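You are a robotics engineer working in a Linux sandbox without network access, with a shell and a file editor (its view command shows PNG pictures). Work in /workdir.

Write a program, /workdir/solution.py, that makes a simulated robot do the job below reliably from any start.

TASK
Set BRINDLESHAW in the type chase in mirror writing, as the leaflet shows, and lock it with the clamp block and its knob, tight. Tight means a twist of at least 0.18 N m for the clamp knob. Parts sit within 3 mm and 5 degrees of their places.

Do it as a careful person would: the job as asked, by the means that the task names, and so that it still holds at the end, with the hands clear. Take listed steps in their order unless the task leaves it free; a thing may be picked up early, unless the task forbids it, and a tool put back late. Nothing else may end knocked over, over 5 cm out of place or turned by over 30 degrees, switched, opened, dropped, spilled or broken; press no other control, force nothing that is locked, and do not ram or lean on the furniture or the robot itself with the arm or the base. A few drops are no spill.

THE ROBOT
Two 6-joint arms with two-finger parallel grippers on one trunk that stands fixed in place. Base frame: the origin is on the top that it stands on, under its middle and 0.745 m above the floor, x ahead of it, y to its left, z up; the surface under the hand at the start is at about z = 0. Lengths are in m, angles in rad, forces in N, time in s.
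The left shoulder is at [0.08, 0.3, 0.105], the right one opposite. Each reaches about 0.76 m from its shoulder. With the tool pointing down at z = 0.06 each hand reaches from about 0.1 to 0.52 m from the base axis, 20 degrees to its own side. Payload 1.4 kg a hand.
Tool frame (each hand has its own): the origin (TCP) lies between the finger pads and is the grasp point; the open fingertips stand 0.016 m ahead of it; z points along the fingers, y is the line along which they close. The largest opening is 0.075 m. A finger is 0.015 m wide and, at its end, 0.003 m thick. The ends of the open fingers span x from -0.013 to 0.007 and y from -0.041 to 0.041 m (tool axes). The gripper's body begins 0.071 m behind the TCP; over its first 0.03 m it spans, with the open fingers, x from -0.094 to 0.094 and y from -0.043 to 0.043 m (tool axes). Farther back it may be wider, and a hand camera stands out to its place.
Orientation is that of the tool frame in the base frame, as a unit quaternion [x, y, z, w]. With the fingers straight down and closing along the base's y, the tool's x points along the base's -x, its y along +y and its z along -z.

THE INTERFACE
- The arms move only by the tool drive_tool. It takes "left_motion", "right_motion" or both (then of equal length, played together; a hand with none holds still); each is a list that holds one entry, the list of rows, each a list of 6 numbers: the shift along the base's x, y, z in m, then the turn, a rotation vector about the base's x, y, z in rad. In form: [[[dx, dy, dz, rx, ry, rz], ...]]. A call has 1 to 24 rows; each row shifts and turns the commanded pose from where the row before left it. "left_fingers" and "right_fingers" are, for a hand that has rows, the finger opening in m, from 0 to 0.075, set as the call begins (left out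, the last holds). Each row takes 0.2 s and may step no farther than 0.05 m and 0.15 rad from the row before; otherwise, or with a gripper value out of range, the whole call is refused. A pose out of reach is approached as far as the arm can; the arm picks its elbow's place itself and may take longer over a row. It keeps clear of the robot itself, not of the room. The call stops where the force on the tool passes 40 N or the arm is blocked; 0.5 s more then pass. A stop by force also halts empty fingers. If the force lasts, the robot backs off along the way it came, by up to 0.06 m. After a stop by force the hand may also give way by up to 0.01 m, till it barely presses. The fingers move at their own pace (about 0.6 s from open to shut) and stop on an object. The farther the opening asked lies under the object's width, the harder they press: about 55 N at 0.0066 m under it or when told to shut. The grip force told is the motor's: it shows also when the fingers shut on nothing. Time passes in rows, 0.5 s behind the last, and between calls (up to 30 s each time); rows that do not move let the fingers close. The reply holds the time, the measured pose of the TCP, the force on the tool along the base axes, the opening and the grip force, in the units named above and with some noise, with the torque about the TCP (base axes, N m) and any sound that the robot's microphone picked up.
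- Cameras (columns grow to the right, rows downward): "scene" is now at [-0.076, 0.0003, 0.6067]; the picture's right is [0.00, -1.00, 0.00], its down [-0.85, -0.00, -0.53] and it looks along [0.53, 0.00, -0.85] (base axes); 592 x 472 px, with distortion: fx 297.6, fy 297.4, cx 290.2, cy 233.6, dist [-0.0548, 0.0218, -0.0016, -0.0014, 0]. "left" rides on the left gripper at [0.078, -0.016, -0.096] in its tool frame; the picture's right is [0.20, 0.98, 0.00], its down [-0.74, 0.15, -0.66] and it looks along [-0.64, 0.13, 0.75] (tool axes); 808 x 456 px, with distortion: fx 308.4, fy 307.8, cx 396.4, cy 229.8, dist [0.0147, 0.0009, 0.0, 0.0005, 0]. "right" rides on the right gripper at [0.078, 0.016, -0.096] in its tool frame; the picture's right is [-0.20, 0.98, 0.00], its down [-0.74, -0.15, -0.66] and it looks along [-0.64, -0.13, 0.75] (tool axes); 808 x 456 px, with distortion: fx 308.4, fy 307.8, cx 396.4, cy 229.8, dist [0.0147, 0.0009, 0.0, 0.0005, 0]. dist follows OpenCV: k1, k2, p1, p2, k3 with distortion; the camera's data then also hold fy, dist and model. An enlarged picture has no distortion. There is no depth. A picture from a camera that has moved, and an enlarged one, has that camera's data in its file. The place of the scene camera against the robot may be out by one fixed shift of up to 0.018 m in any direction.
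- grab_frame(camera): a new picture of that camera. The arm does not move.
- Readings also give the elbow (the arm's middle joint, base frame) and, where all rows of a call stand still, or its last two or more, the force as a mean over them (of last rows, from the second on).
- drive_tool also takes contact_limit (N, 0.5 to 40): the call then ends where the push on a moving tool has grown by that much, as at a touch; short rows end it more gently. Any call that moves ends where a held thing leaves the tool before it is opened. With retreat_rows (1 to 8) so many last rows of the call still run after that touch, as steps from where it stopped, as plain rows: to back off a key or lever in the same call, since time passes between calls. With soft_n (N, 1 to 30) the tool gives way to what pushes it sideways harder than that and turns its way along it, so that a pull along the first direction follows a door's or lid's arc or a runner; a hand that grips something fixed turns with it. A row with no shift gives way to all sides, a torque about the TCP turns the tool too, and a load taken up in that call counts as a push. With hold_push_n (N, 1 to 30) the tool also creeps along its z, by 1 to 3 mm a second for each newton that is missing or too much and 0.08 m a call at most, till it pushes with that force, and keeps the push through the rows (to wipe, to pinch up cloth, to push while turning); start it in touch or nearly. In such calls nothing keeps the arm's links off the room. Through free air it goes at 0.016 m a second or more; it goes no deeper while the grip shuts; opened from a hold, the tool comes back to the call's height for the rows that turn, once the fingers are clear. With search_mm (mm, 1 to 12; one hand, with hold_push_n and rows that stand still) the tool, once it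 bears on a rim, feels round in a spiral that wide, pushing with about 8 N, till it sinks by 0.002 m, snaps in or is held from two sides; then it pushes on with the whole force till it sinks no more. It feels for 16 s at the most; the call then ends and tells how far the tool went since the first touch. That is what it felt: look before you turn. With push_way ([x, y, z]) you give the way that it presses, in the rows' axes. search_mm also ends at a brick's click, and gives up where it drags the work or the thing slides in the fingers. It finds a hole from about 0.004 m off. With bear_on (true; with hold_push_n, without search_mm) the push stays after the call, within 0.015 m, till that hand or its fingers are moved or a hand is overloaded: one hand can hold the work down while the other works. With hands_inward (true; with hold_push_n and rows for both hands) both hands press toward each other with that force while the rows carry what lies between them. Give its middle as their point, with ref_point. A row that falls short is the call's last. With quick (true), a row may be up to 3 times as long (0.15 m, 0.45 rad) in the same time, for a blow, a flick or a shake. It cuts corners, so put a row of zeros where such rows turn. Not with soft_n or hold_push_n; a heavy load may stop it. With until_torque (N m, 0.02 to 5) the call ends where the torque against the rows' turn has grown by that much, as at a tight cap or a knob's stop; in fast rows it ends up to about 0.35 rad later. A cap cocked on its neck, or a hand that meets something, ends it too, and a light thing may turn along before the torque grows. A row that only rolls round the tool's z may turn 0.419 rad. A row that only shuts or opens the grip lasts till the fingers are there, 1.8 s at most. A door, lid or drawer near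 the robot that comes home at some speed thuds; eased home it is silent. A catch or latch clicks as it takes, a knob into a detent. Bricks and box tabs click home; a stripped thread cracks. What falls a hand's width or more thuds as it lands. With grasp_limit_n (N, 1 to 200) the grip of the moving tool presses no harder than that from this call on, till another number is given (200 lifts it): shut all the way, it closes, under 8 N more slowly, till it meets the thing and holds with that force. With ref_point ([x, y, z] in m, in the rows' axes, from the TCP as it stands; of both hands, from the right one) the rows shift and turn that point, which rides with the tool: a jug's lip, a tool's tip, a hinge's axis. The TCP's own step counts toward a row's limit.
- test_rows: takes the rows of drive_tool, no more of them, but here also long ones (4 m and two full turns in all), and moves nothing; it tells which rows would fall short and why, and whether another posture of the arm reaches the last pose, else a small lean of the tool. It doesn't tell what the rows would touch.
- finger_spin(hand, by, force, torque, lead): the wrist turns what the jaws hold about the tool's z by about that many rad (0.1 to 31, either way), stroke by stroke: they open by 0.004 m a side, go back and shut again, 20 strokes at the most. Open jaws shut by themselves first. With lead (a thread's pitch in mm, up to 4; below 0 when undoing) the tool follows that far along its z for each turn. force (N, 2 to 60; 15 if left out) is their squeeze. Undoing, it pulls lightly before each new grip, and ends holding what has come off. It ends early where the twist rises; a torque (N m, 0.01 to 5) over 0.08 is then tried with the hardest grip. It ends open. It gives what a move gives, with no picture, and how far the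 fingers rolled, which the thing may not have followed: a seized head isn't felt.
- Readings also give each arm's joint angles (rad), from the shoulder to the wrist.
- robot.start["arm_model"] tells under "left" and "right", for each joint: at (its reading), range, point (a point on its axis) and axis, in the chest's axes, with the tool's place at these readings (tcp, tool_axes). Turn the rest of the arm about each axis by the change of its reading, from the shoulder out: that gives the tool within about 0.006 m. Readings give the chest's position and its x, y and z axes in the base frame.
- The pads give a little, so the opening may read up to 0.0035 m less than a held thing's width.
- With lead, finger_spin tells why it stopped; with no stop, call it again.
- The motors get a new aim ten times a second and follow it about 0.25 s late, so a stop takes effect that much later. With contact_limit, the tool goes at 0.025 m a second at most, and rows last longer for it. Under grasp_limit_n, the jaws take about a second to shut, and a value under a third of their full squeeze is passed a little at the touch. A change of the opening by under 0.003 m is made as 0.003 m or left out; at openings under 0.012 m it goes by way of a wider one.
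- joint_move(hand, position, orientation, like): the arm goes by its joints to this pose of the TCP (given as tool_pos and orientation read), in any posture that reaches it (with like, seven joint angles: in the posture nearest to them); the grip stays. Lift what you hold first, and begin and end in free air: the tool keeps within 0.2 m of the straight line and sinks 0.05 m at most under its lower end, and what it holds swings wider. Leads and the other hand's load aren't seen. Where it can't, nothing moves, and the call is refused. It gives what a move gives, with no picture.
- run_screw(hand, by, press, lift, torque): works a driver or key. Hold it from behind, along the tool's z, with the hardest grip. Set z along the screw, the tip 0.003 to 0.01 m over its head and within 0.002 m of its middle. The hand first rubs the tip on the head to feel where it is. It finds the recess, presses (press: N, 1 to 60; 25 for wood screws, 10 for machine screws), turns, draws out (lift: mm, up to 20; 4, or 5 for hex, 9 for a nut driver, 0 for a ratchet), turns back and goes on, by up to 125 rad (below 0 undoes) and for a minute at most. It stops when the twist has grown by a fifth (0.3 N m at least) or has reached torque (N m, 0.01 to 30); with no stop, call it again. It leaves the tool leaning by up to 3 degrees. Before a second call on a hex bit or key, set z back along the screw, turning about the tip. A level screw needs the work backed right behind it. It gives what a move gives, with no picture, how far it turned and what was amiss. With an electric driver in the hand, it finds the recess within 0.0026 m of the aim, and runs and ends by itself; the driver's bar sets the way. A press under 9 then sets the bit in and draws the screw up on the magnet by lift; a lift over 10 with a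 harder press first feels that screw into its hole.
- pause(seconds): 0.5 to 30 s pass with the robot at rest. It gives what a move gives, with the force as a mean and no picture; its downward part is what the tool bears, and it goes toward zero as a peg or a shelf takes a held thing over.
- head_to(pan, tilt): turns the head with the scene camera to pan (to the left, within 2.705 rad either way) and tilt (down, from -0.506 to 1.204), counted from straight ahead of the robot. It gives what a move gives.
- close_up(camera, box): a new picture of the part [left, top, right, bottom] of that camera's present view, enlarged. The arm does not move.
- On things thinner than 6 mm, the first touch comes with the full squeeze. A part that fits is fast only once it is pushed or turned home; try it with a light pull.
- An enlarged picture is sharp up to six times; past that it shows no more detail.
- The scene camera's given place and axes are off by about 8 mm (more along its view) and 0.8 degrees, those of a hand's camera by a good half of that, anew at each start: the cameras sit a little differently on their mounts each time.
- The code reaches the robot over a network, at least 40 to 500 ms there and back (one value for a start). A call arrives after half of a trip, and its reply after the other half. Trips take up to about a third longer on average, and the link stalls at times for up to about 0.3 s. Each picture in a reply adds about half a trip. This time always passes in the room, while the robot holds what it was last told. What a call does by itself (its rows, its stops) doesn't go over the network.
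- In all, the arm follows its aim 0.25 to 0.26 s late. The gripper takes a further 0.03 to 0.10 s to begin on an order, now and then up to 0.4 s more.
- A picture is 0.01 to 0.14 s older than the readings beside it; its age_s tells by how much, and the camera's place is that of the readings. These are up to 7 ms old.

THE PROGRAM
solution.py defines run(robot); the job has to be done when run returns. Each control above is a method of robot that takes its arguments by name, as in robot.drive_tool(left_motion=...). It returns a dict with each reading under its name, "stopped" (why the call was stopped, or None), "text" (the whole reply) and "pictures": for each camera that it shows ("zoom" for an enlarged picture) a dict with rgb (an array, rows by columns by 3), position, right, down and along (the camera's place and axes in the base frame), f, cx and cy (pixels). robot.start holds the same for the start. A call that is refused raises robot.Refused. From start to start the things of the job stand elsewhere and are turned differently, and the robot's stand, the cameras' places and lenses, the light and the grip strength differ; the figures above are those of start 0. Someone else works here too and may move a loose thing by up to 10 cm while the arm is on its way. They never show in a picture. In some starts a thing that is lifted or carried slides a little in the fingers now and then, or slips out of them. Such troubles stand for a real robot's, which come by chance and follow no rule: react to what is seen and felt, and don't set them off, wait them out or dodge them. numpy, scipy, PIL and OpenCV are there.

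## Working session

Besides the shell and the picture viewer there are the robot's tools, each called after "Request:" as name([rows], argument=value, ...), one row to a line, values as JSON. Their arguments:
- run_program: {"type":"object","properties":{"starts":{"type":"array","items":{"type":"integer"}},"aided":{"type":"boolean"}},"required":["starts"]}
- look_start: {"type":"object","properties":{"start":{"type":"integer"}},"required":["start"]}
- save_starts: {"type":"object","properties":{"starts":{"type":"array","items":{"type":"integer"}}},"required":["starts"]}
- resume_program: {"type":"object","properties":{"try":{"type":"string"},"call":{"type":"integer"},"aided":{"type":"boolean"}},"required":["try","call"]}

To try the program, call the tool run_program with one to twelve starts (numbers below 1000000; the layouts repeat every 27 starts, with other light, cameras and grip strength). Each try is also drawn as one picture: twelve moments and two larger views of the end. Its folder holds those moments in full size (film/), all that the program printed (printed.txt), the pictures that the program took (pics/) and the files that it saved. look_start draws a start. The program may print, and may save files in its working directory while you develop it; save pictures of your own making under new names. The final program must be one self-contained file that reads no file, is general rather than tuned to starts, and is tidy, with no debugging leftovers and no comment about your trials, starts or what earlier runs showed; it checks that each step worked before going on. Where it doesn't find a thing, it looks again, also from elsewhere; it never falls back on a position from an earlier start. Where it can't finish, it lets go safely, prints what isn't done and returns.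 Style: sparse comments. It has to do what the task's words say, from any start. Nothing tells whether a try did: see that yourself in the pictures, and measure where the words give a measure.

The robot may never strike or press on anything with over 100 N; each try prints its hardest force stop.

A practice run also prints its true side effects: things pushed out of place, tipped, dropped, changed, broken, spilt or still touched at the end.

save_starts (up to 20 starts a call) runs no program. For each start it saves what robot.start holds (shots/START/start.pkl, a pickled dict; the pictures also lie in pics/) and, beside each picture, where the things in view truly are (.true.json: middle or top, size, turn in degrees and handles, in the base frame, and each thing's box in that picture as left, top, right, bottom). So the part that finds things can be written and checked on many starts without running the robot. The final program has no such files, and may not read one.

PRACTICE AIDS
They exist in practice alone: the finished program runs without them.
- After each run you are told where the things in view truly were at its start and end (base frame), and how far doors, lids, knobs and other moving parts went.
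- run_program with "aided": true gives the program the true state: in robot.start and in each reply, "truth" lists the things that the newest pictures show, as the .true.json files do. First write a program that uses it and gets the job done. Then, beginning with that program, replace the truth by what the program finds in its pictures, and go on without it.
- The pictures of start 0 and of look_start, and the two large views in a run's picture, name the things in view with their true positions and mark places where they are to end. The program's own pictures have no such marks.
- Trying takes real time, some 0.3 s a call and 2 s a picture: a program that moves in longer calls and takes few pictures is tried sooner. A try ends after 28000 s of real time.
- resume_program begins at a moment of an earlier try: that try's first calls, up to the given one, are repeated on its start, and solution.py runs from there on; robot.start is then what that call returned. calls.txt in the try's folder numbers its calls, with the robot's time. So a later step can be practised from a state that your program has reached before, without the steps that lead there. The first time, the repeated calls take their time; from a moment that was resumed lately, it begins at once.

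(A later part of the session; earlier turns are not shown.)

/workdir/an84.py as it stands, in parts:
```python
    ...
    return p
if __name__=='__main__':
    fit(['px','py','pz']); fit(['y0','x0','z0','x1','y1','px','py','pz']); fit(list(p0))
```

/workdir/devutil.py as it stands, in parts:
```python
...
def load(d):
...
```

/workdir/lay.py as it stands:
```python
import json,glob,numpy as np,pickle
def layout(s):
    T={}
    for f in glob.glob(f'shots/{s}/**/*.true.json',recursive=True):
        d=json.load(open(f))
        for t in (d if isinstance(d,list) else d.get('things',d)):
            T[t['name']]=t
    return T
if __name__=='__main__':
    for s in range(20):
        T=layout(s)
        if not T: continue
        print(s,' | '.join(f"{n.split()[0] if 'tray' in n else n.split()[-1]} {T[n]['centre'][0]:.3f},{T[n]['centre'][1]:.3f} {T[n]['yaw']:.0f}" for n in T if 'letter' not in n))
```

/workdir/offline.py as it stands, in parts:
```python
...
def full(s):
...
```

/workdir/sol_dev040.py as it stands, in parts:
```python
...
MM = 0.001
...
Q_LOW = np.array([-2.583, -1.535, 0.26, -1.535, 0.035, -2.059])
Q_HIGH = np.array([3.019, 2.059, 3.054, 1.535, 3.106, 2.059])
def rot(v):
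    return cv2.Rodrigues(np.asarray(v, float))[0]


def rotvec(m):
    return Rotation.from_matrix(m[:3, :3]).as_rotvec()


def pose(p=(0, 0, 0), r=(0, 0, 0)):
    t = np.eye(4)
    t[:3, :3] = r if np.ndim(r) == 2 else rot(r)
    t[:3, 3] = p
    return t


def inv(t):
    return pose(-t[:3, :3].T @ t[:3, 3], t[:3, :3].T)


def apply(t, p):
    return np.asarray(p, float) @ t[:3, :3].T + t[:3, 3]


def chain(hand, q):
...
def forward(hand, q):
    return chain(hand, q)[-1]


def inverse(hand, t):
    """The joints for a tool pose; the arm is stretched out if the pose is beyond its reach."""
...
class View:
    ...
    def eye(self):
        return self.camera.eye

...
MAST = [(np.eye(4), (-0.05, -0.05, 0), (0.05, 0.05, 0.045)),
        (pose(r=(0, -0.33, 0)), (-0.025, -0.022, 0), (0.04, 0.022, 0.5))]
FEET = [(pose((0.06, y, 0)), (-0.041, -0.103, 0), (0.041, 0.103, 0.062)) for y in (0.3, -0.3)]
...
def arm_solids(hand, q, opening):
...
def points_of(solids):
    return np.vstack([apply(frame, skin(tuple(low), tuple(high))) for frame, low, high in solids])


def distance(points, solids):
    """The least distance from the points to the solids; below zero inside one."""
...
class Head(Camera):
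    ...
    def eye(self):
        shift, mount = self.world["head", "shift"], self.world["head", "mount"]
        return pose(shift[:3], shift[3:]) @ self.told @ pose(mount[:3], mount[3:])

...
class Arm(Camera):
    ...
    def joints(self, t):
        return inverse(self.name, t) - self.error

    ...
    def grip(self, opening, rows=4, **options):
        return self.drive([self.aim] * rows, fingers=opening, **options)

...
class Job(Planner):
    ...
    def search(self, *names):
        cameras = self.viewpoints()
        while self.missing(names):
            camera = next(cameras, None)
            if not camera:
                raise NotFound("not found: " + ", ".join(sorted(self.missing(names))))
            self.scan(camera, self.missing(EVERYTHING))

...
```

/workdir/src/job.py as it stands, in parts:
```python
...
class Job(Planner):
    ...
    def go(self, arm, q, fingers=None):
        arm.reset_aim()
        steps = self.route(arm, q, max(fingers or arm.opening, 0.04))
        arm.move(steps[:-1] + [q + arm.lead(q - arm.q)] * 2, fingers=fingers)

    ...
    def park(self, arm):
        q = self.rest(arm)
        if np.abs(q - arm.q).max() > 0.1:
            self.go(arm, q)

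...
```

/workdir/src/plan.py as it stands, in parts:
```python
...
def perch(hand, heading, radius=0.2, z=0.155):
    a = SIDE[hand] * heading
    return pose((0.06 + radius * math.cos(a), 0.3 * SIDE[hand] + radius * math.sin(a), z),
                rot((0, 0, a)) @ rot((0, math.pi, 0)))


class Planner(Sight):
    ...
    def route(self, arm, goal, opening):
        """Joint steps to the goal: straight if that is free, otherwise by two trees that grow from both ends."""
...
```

```bash
cd /workdir && cat > an88.py <<'EOF'
from offline import *
import re
for d,ns in (('runs/040_start161',(714,728,1081,1270,2188)),('runs/040_start185',(219,352,360,366,379,387,395,409))):
    with open(d+'/log.pkl','rb') as f:
        while True:
            try: n,name,args,r=pickle.load(f)
            except Exception: break
            if name!='drive_tool' or n not in ns: continue
            h='right'
            q=np.delete(r[h+'_joint angles'],2); op=round(r[h+'_gripper_width'],3)
            own=arm_solids(h,q,op)
            per=[[round(1e3*distance(points_of([own[k]]),s)) for k in range(5,12)] for s in (own[:1],own[1:3],FEET,MAST)]
            m=re.search(r"\(row \d+: ([^;]*;[^)]*)",r['text'])
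            print(n,q,op,forward(h,q)[:3,3],m and m.group(1)); print('    ',per)
EOF
python3 an88.py; awk '$1>=340 && $1<=445' runs/040_start185/notes.txt | grep -E "direct|relay|truth N|route" | cut -c1-140
```

```text
714 [ 2.053 -0.255  2.278  1.037  1.546 -1.41 ] 0.026 [-0.004 -0.093  0.066] the arm would meet the robot's body; short by 0.0 m and 0.087 rad
     [[105, 119, 105, 116, 104, 125, 136], [108, 123, 107, 120, 106, 126, 143], [144, 105, 84, 106, 69, 77, 86], [46, 47, 29, 41, 27, 34, 22]]
728 [ 2.046 -0.255  2.285  1.028  1.536 -1.415] 0.028 [-0.004 -0.093  0.064] the arm would meet the robot's body; short by 0.0 m and 0.087 rad
     [[104, 119, 105, 116, 103, 124, 136], [107, 123, 108, 119, 105, 126, 143], [142, 103, 83, 104, 67, 76, 85], [46, 47, 29, 41, 26, 32, 21]]
1081 [ 2.025 -0.291  2.306  1.045  1.541 -1.758] 0.026 [-0.002 -0.086  0.067] the arm would meet the robot's body; short by 0.001 m and 0.105 rad
     [[98, 110, 96, 127, 100, 125, 141], [102, 114, 99, 131, 102, 127, 147], [142, 102, 80, 116, 64, 73, 87], [54, 48, 26, 28, 25, 34, 17]]
1270 [ 2.032 -0.295  2.304  1.033  1.531 -1.784] 0.036 [-0.007 -0.083  0.068] the arm would meet the robot's body; short by 0.008 m and 0.017 rad
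     [[99, 111, 97, 131, 97, 124, 140], [103, 116, 100, 134, 100, 125, 146], [142, 104, 83, 119, 63, 72, 87], [53, 47, 24, 23, 19, 31, 13]]
2188 [ 2.053 -0.264  2.173  1.164  1.543 -1.255] 0.053 [-0.002 -0.101  0.094] the arm would meet the robot's body; short by 0.003 m and 0.035 rad
     [[124, 118, 100, 106, 87, 105, 116], [117, 127, 106, 114, 89, 106, 117], [172, 125, 102, 123, 72, 66, 67], [48, 51, 39, 53, 20, 36, 38]]
219 [-0.068 -0.672  2.438  1.37   1.593 -1.576] 0.045 [ 0.166 -0.355  0.084] the arm would meet the robot's body; short by 0.003 m and 0.052 rad
     [[78, 26, 9, 31, -3, 15, 25], [55, 42, 21, 45, 10, 24, 48], [161, 106, 83, 104, 56, 39, 35], [275, 266, 241, 342, 257, 278, 300]]
352 [-0.045 -0.609  2.351  1.393  1.435 -1.415] 0.045 [ 0.174 -0.326  0.094] the arm would meet the robot's body; short by 0.007 m and 0.105 rad
     [[94, 41, 16, 36, 3, 21, 30], [70, 56, 32, 51, 9, 27, 43], [177, 121, 95, 101, 69, 52, 46], [283, 269, 241, 328, 243, 257, 272]]
360 [ 0.044 -0.682  2.423  1.361  1.405 -1.539] 0.045 [ 0.174 -0.311  0.083] None
     [[80, 27, 11, 24, 0, 19, 29], [59, 44, 21, 40, 10, 27, 51], [163, 106, 81, 91, 54, 43, 44], [269, 251, 224, 318, 231, 244, 260]]
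366 [ 0.321 -0.648  2.482  1.29   1.56  -1.283] 0.045 [ 0.172 -0.305  0.069] the arm would meet the robot's body; short by 0.003 m and 0.017 rad
     [[64, 19, 3, 13, -8, 10, 19], [50, 33, 9, 27, 0, 29, 56], [147, 94, 71, 92, 43, 34, 41], [253, 225, 198, 299, 214, 234, 255]]
379 [ 0.302 -0.653  2.482  1.297  1.573 -1.299] 0.045 [ 0.172 -0.31   0.07 ] the arm would meet the robot's body; short by 0.005 m and 0.017 rad
     [[64, 18, 2, 13, -6, 9, 18], [50, 33, 8, 27, -1, 27, 54], [147, 94, 71, 93, 44, 35, 41], [254, 227, 201, 303, 218, 238, 260]]
387 [ 0.147 -0.637  2.412  1.417  1.941  1.698] 0.045 [ 0.17  -0.303  0.082] the arm would meet the robot's body; short by 0.017 m and 0.035 rad
     [[85, 27, 9, 25, -4, 12, 21], [58, 43, 20, 37, 3, 19, 42], [168, 104, 76, 66, 51, 39, 39], [265, 275, 252, 173, 252, 258, 264]]
395 [ 0.054 -0.682  2.466  1.335  1.393 -1.548] 0.045 [ 0.171 -0.308  0.071] the arm would meet the robot's body; short by 0.005 m and 0.017 rad
     [[70, 21, 9, 19, -3, 16, 25], [51, 36, 16, 32, 5, 28, 56], [153, 96, 70, 80, 44, 35, 40], [267, 244, 217, 312, 226, 239, 256]]
409 [ 0.637 -0.45   2.506  1.267  1.796 -0.942] 0.045 [ 0.17  -0.308  0.062] the arm would meet the robot's body; short by 0.003 m and 0.017 rad
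     [[52, 20, 0, 9, -8, 7, 12], [46, 27, 1, 19, -3, 22, 49], [128, 64, 38, 86, 20, 29, 39], [214, 196, 176, 278, 202, 229, 257]]
349 direct N right 1.65 [ 3.1 -0.0 -0.3]
349 route left 0 32 0.025
351 route right 0 23 0.011
354 direct N right 2.12 [3.1 0.0 0.0]
355 route right 0 6 0.008
357    truth N [ 2.8  0.4  0.0 -1.2] 
359 route right 0 8 0.008
363 route right 0 5 0.006
365    truth N [ 2.7  0.9  0.1 -1.1] 
369 relay N right 2.27 [0.0 3.1 0.0] 0.08 [ 220.0 -100.0]
370 route right 2 46 0.005
373    truth N [ 2.5 -0.1  0.0 -1.3] 
375 relay N right 2.35 [3.1 0.0 0.0] 0.08 [ 220.0 -100.0]
375 route right 3 46 0.006
378    truth N [ 2.3 -0.1  0.0 -1.3] 
382 relay N right 2.58 [0.0 2.8 0.0] 0.08 [ 220.0 -100.0]
382 route right 1 63 0.008
386    truth N [ 2.4 -0.3  0.0 -1.4] 
390 route right 1 63 0.008
394    truth N [ 2.2 -0.0  0.0 -1.3] 
398 relay N right 2.77 [0.0 3.1 0.0] 0.08 [ 220.0 -100.0]
399 route right 3 50 0.004
403    truth N [ 2.2 -0.4  0.0 -1.4] 
405 relay N right 2.84 [3.1 0.0 0.5] 0.08 [ 220.0 -100.0]
405 route right 3 41 0.005
408    truth N [ 2.1 -0.4  0.0 -1.4] 
412 relay N right 3.12 [0.0 3.1 0.0] 0.08 [ 220.0 -100.0]
413 route right 2 41 0.004
416    truth N [ 2.0 -0.6  0.0 -1.5] 
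418 relay N right 3.25 [-0.0 -3.1  0.3] 0.08 [ 220.0 -100.0]
418 route right 0 4 0.002
420    truth N [ 2.0 -0.7  0.1 -1.5] 
423    truth N [ 1.9 -0.6  0.1 -1.5] 
427 route right 2 42 0.018
437    truth N [-4.3 -5.0  0.0 -1.8] 
437 direct N right 0.6 [3.1 0.0 0.3]
437 route right 0 39 0.025
440    truth N [-4.7 -4.2  0.0 -1.9] 
443    truth N [-3.9 -4.0  0.0 -1.8] 
```

```bash
cd /workdir && cat > src/e17.py <<'EOF'


def run(robot):
    import pickle, re
    job = Job(robot)
    arm = job.arms[1] if job.arms[0].name == "left" else job.arms[0]
    for a in job.arms:
        job.world.value[a.name, "offset"] = np.zeros(6)
    job.park(arm.other)
    job.go(arm, arm.joints(perch("right", -0.3, 0.25, 0.14)))
    rng = np.random.default_rng(2)
    out = []

    def room(t, opening):
        q = inverse("right", t)
        if (q < Q_LOW + 0.03).any() or (q > Q_HIGH - 0.03).any() or q[2] < 0.5:
            return None
        own = arm_solids("right", q, opening)
        return distance(points_of(own[6:]), own[:3] + FEET + MAST)

    def test(ts):
        rows, before = [], arm.commanded
        for t in ts:
            rows.append(np.r_[t[:3, 3] - before[:3, 3], rotvec(t[:3, :3] @ before[:3, :3].T)].tolist())
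            before = t
        try:
            text = robot.test_rows(right_motion=[rows])["text"]
        except robot.Refused:
            return 0, ""
        m = re.search(r"\(row (\d+): ([^;]*);", text)
        return (int(m.group(1)) - 1, m.group(2)) if m else (None, "")
    for opening in (0.045, 0.022, 0.075, 0.033, 0.055):
        arm.grip(opening, 6)
        n = 0
        while n < 330:
            kind = n % 3
            centre = np.array([(0, 0), (0.06, -0.3), (0, 0) if n % 2 else (0.06, 0.3 if n % 4 else -0.3)][kind])
            a = rng.uniform(-math.pi, math.pi)
            way = np.array([math.cos(a), math.sin(a), 0])
            r = rot((0, 0, rng.uniform(-math.pi, math.pi))) @ rot((rng.uniform(-0.36, 0.36) * (rng.random() < 0.4), rng.uniform(-0.66, 0.4) * (rng.random() < 0.65), 0)) @ rot((0, math.pi, 0))
            z = rng.uniform(0.015, 0.11)
            ds = np.arange(0.26, 0.04, -0.005)
            ts = [pose((*centre, z) + d * way, r) for d in ds]
            if ts[-12][0, 3] < -0.07:
                continue
            rs = [room(t, opening) for t in ts]
            k0 = max((k for k, x in enumerate(rs) if x is not None and x > 0.035), default=None)
            if k0 is None or k0 + 8 >= len(ts) or None in rs[k0:k0 + 8]:
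                continue
            try:
                steps = job.route(arm, inverse("right", ts[k0]), opening)
            except Trouble:
                continue
            lead = [forward("right", steps[int(k)]) for k in np.linspace(0, len(steps) - 1, 9)[1:]]
            line = [pose(-way * 0.005 * k) @ ts[k0] for k in range(1, 17)]
            k, why = test(lead + line)
            n += 1
            if k is None or k < 8 or "body" not in why:
                continue
            fine = [pose(way * d) @ line[k - 8] for d in np.linspace(0.005, 0, 11)]
            j, why = test(lead + fine)
            if j is not None and j >= 8 and "body" in why:
                out.append((opening, fine[j - 8], way))
        pickle.dump(out, open("bound.pkl", "wb"))
    print(len(out))
EOF
./build.sh plan.py job.py e17.py
```

```text
(no output)
```

Request:
run_program(starts=[0], aided=true)

```text
start 0: the program ran to its end; ended at 1495 s after 2854 calls; force stops 0; side effects: none; picture: runs/041_start0/film.png
truly, at the start (base frame, m): type chase middle [0.193, 0.12, 0.02], turned -75.0 degrees; letter b type middle [0.209, -0.255, 0.016], turned -101.0 degrees; letter r type middle [0.389, 0.195, 0.016], turned -91.0 degrees; letter i type middle [0.336, 0.271, 0.016], turned -91.0 degrees; letter n type middle [0.219, -0.206, 0.016], turned -101.0 degrees; letter d type middle [0.272, -0.217, 0.016], turned -101.0 degrees; letter l type middle [0.262, -0.266, 0.016], turned -101.0 degrees; letter e type middle [0.391, 0.345, 0.016], turned -91.0 degrees; letter s type middle [0.282, -0.168, 0.016], turned -101.0 degrees; letter h type middle [0.39, 0.245, 0.016], turned -91.0 degrees; letter a type middle [0.337, 0.321, 0.016], turned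 -91.0 degrees; letter w type middle [0.336, 0.221, 0.016], turned -91.0 degrees; clamp block middle [0.419, -0.031, 0.011], turned 20.0 degrees; clamp knob middle [0.241, -0.074, 0.009], turned 82.0 degrees; letter t type middle [0.391, 0.295, 0.016], turned -91.0 degrees; left type tray middle [0.363, 0.27, 0.006], turned -91.0 degrees
truly, at the end (base frame, m): type chase middle [0.193, 0.12, 0.02], turned -75.0 degrees; letter b type middle [0.209, -0.255, 0.016], turned -101.0 degrees; letter r type middle [0.389, 0.195, 0.016], turned -91.0 degrees; letter i type middle [0.336, 0.271, 0.016], turned -91.0 degrees; letter n type middle [0.219, -0.206, 0.016], turned -101.0 degrees; letter d type middle [0.272, -0.217, 0.016], turned -101.0 degrees; letter l type middle [0.262, -0.266, 0.016], turned -101.0 degrees; letter e type middle [0.391, 0.345, 0.016], turned -91.0 degrees; letter s type middle [0.282, -0.168, 0.016], turned -101.0 degrees; letter h type middle [0.39, 0.245, 0.016], turned -91.0 degrees; letter a type middle [0.337, 0.321, 0.016], turned -91.0 degrees; letter w type middle [0.336, 0.221, 0.016], turned -91.0 degrees; clamp block middle [0.419, -0.031, 0.011], turned 20.0 degrees; clamp knob middle [0.241, -0.074, 0.009], turned 82.0 degrees; right type tray middle [0.24, -0.236, 0.006], turned -101.0 degrees; letter c type middle [0.252, -0.315, 0.016], turned -101.0 degrees
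1002
real seconds 994 cpu 244 calls 2854 troubles at []
```

```bash
cd /workdir && cat > an89.py <<'EOF'
from offline import *
import cv2
S=[(op,t,inverse('right',t)) for op,t,way in pickle.load(open('runs/041_start0/bound.pkl','rb'))]
R=[]
for op,t,q in S:
    own=arm_solids('right',q,op)
    obs=own[:3]+FEET+MAST
    per=np.array([[distance(points_of([own[k]]),[o]) if (k>5 or j>2) else 1 for k in range(3,12)] for j,o in enumerate(obs)])
    j,k=np.unravel_index(per.argmin(),per.shape); R.append((j,k+3,per.min()*1e3,*t[:3,3]))
R=np.array(R); names='base up1 up2 footL footR mastbase mast'.split()
for j in range(7):
    for k in range(3,12):
        s=R[(R[:,0]==j)&(R[:,1]==k)]
        if len(s): print(names[j],k,len(s),np.percentile(s[:,2],[0,10,50,90,100]).round(0))
im=np.full((800,1400,3),255,np.uint8)
for j,k,d,x,y,z in R:
    c=(0,0,255) if d>12 else (0,160,255) if d>3 else (0,160,0) if d>-8 else (255,0,0)
    cv2.circle(im,(int(700-y*1400),int(550-x*1400)),3,c,-1)
for f,l,h in FEET+MAST[:1]:
    a,b=apply(f,l),apply(f,h); cv2.rectangle(im,(int(700-a[1]*1400),int(550-a[0]*1400)),(int(700-b[1]*1400),int(550-b[0]*1400)),(0,0,0))
cv2.imwrite('v/a.png',im)
EOF
python3 an89.py
```

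```text
base 7 12 [-12.  -9.  -5.  -1.   1.]
base 8 72 [-31. -13.  -7.   0.   5.]
base 9 198 [-16. -13.  -7.  -0.   8.]
base 10 9 [-9. -9. -8. -5. -3.]
base 11 2 [-4. -3.  1.  5.  6.]
up1 8 51 [-29. -18. -12.  -6.  -3.]
up1 9 5 [-14. -14. -13.  -8.  -7.]
footL 7 1 [-2. -2. -2. -2. -2.]
footL 9 4 [-12. -10.  -6.  -5.  -5.]
footL 10 10 [-11.  -9.  -3.   5.   6.]
footL 11 18 [-10.  -8.  -4.   3.   4.]
footR 7 2 [-4. -4. -4. -3. -3.]
footR 8 1 [-5. -5. -5. -5. -5.]
footR 9 10 [-13.  -9.  -3.  -0.   0.]
footR 10 39 [-12.  -9.  -5.  -1.   2.]
footR 11 31 [-10.  -8.  -4.   3.   6.]
mastbase 8 2 [-6. -3.  9. 20. 23.]
mastbase 9 6 [-11. -10.   0.  13.  13.]
mastbase 10 27 [-13.  -9.  -4.  11.  20.]
mastbase 11 72 [-14. -11.  -5.   5.  21.]
mast 3 1 [-3. -3. -3. -3. -3.]
mast 4 7 [-22. -21. -19. -15. -14.]
mast 5 27 [-22. -21. -13.  -4.  10.]
mast 7 126 [-22. -11.   5.  17.  36.]
mast 8 78 [-22. -14.  -6.   5.  17.]
mast 9 153 [-22. -14.  -4.   6.  36.]
mast 10 18 [-18.  -9.   2.   4.  12.]
mast 11 20 [-7.  1.  5.  8. 13.]
```

View /workdir/v/a.png

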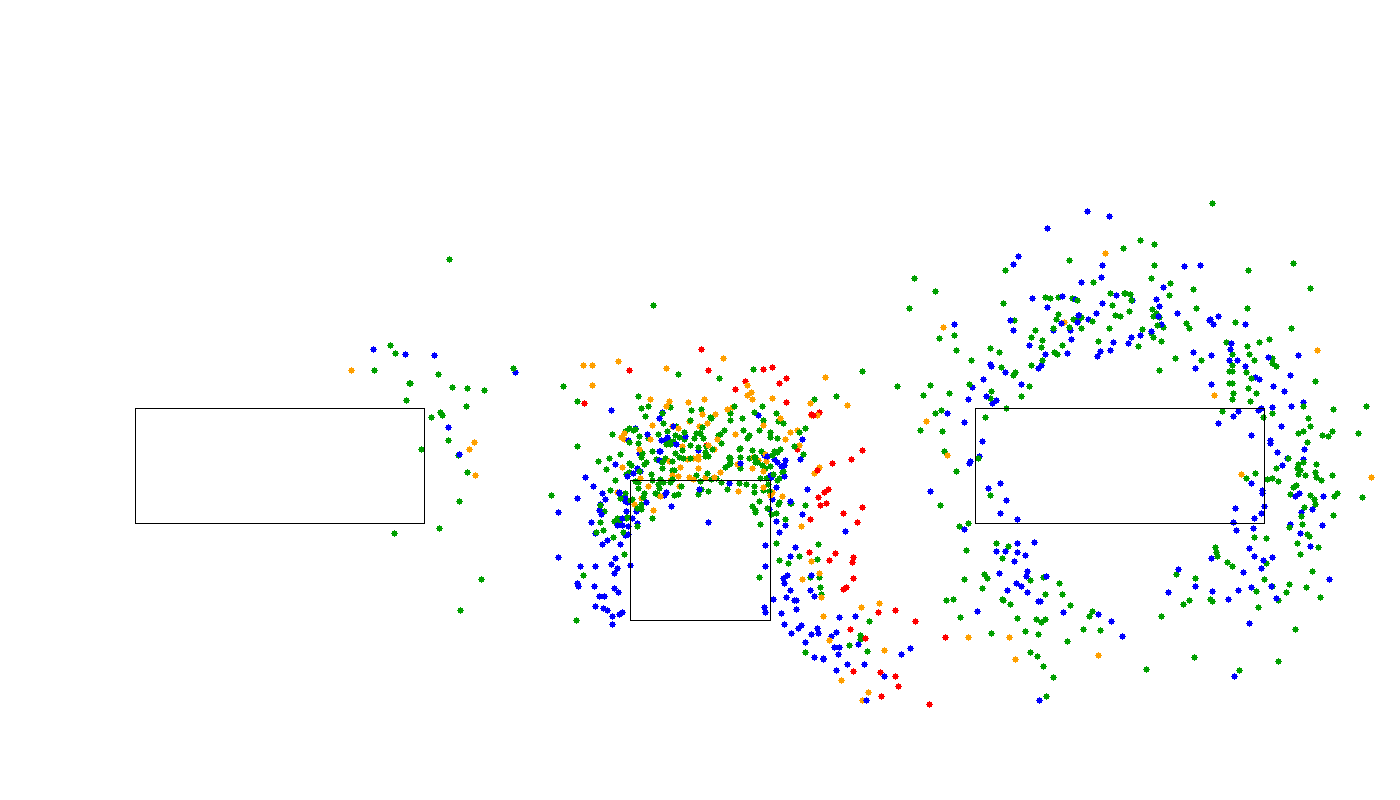

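```bash
cd /workdir && cat > an90.py <<'EOF'
from offline import *
from scipy.optimize import least_squares
S=[(op,inverse('right',pose(way*0.00025)@t)) for op,t,way in pickle.load(open('runs/041_start0/bound.pkl','rb'))]
n1=len(S)
S+=[(op,q) for op,t,q in pickle.load(open('bound.pkl','rb'))]
keep=[]
for op,q in S:
    own=arm_solids('right',q,op)
    keep.append(distance(points_of(own[3:6]),MAST)>0.008 and distance(points_of(own[5:6]),own[:1])>0.008)
W=np.array([1.0]*n1+[0.6]*(len(S)-n1))[keep]; S=[s for s,k in zip(S,keep) if k]
F=np.array([chain('right',q) for op,q in S]); OP=np.array([s[0] for s in S]); N=len(S)
balls0=np.array([(-4,3,10,8,1),(-12,6,-15,12,1),(-25,18,-45,15,1),(-45,18,-60,15,1),(-5,18,-60,12,1),
  (-80,30,-85,15,0),(-5,30,-85,15,0),(-44,50,-100,15,0),(-44,5,-130,30,0),(80,15,-100,20,0),(45,15,-100,15,0),(80,15,-85,15,0)],float)
boxes0=np.array([(-45,-40,-105,50,40,30),(-30,-35,0,30,35,170),(-36,-98,0,36,98,30),(-36,-40,0,36,40,65),(-45,-45,0,45,45,40),(-25,-22,0,40,22,500)],float)
def frames(tilt):
    T=lambda t:np.tile(t,(N,1,1))
    return [(0,F[:,0]),(1,F[:,1]),(2,T(pose((0.06,-0.3,0)))),(2,T(pose((0.06,0.3,0)))),(3,T(pose((0.06,-0.3,0)))),(3,T(pose((0.06,0.3,0)))),(4,T(np.eye(4))),(5,T(pose(r=(0,tilt,0))))]
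def model(balls,boxes,tilt,detail=False):
    b=balls
    y=b[None,:,1]*MM+OP[:,None]/2*b[None,:,4]
    P=np.concatenate([np.stack([np.broadcast_to(b[:,0]*MM,y.shape),s*y,np.broadcast_to(b[:,2]*MM,y.shape)],-1) for s in (1,-1)],1)
    r=np.r_[b[:,3],b[:,3]]*MM
    P=P@F[:,6,:3,:3].transpose(0,2,1)+F[:,6,None,:3,3]
    D=[]
    for k,fr in frames(tilt):
        p=(P-fr[:,None,:3,3])@fr[:,:3,:3]; o=np.maximum(boxes[k,:3]*MM-p,p-boxes[k,3:]*MM)
        D.append(np.sqrt((np.maximum(o,0)**2).sum(2))+np.minimum(o.max(2),0)-r)
    D=np.stack(D,1).reshape(N,-1)
    if detail: k=D.argmin(1); return D.min(1)*1e3,k//len(r),k%len(r)%len(b)
    return D.min(1)*1e3
free=[(0,3),(0,4),(0,5),(1,3),(1,4),(2,3),(2,4),(2,5),(3,3),(3,4),(3,5),(4,3),(4,4),(4,5),(5,0),(5,3),(5,4)]
def unpack(x,b0):
    nb=len(b0); balls=x[:nb*5].reshape(nb,5).copy(); balls[:,4]/=50
    boxes=boxes0.copy()
    for (k,j),v in zip(free,x[nb*5:]):
        boxes[k,j]=v
        if j==4 or (j==3 and k in (1,2,3,4)): boxes[k,j-3]=-v
    return balls,boxes,x[-1]/100
def pack(balls,boxes,tilt): return np.r_[(balls*(1,1,1,1,50)).ravel(),[boxes[k,j] for k,j in free],tilt*100]
def fit(b0,bx,tilt,nfev=25):
    x0=pack(b0,bx,tilt)
    def res(x):
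        d=model(*unpack(x,b0)); return np.r_[d*W*np.where(d>0,1.5,1),(x-x0)*0.15]
    r=least_squares(res,x0,loss='soft_l1',f_scale=2,max_nfev=nfev,diff_step=None)
    return unpack(r.x,b0)
def report(balls,boxes,tilt):
    d,j,k=model(balls,boxes,tilt,True)
    print(np.percentile(d,[0,1,5,25,50,75,95,99,100]).round(1),tilt)
    for a,b in enumerate(balls): s=k==a; print('  ball',b.round(1),s.sum(),np.percentile(d[s],[0,10,90,100]).round(0) if s.any() else '')
    for a,(kk,_) in enumerate(frames(tilt)): s=j==a; print('  box',boxes[kk].round(0),s.sum(),np.percentile(d[s],[0,10,90,100]).round(0) if s.any() else '')
if __name__=='__main__':
    m=(balls0,boxes0,-0.33)
    for it in range(2): m=fit(*m)
    report(*m); pickle.dump(m,open('guard.pkl','wb'))
EOF
time python3 an90.py
```

```text
[-23.6 -18.1  -9.8  -3.4  -0.9   1.2   5.7  10.   14.2] -0.465608688207502
  ball [ -0.5   2.2  -1.6 -14.8   0.9] 363 [-11.  -6.   3.   9.]
  ball [-16.2 -12.9 -39.4  -4.9   1. ] 64 [-11.  -5.   2.   6.]
  ball [-40.4  11.9 -22.8 -24.8   1.1] 64 [-6. -3.  3.  8.]
  ball [-57.3  -5.1 -86.1   6.4   0.9] 44 [-8. -5.  3.  7.]
  ball [ -4.2  13.7 -59.1 -11.7   0.9] 290 [-9. -5.  3. 11.]
  ball [-80.8  14.9 -54.4 -12.9   0.9] 131 [-8. -6.  3.  8.]
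  ball [  4.   41.3 -82.4 -31.6   0.8] 63 [-7. -4.  3. 12.]
  ball [ -49.2   24.3 -188.3   42.4   -0.3] 77 [-24. -17.   8.  14.]
  ball [ -41.5   -5.4 -132.1   17.     0.1] 6 [-3. -2.  2.  4.]
  ball [ 87.2  21.3 -96.9 -16.1  -0.1] 197 [-22. -10.   4.  14.]
  ball [ 52.3  61.3 -69.1 -35.4   0.1] 81 [-7. -6.  3. 10.]
  ball [ 59.8   2.9 -87.6  -1.   -0.1] 172 [-21. -14.   6.  14.]
  box [ -45.  -44. -105.   90.   44.   47.] 795 [-22.  -6.   4.  14.]
  box [-59. -29.   0.  59.  29. 170.] 84 [-17. -10.   4.  13.]
  box [ -62. -130.    0.   62.  130.   90.] 193 [-13.  -7.   4.  10.]
  box [ -62. -130.    0.   62.  130.   90.] 32 [-6. -4.  3.  8.]
  box [-36. -40.   0.  36.  40.  65.] 0 
  box [-36. -40.   0.  36.  40.  65.] 0 
  box [-64. -67.   0.  64.  67.  75.] 30 [-8. -5.  2.  6.]
  box [ 12. -46.   0.  89.  46. 500.] 418 [-24.  -8.   5.  14.]
real	1m29.317s
user	1m25.490s
sys	0m8.300s
```

```bash
cd /workdir && cat > an91.py <<'EOF'
from offline import *
import cv2
S=[(op,t,inverse('right',t)) for op,t,way in pickle.load(open('runs/041_start0/bound.pkl','rb'))]
im=np.full((900,1800,3),255,np.uint8)
def px(o,p): return (int(o[0]+p[0]*2500),int(o[1]-p[1]*2500))
ax=rot((0,-0.33,0))[:,2]
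for op,t,q in S:
    own=arm_solids('right',q,op)
    P=points_of(own[6:])
    if distance(P,MAST[1:])>min(distance(P,own[:3]+FEET+MAST[:1])+0.01,0.04) or distance(points_of(own[3:6]),MAST)<0.015: continue
    a=apply(inv(t),np.outer(np.linspace(0,0.3,61),ax)+(0.0075,0,0))
    d=t[:3,:3].T@ax
    if abs(d[2])<0.85: continue
    col={0.022:(255,0,0),0.033:(200,150,0),0.045:(0,160,0),0.055:(0,160,255),0.075:(0,0,255)}[op]
    for o,z in (((450,450),-0.085),((1350,450),-0.04)):
        s=(z-a[0,2])/d[2]; p=a[0]+s*d
        cv2.circle(im,px(o,p),3,col,-1)
        cv2.line(im,px(o,p),px(o,p+0.02*d/abs(d[2])),col,1)
for o in ((450,450),(1350,450)):
    cv2.drawMarker(im,o,(0,0,0))
    for _,l,h in arm_solids('right',np.zeros(6),0.045)[6:10]: cv2.rectangle(im,px(o,l),px(o,h),(150,150,150))
cv2.imwrite('v/a.png',im)
EOF
python3 an91.py
```

```text
(no output)
```

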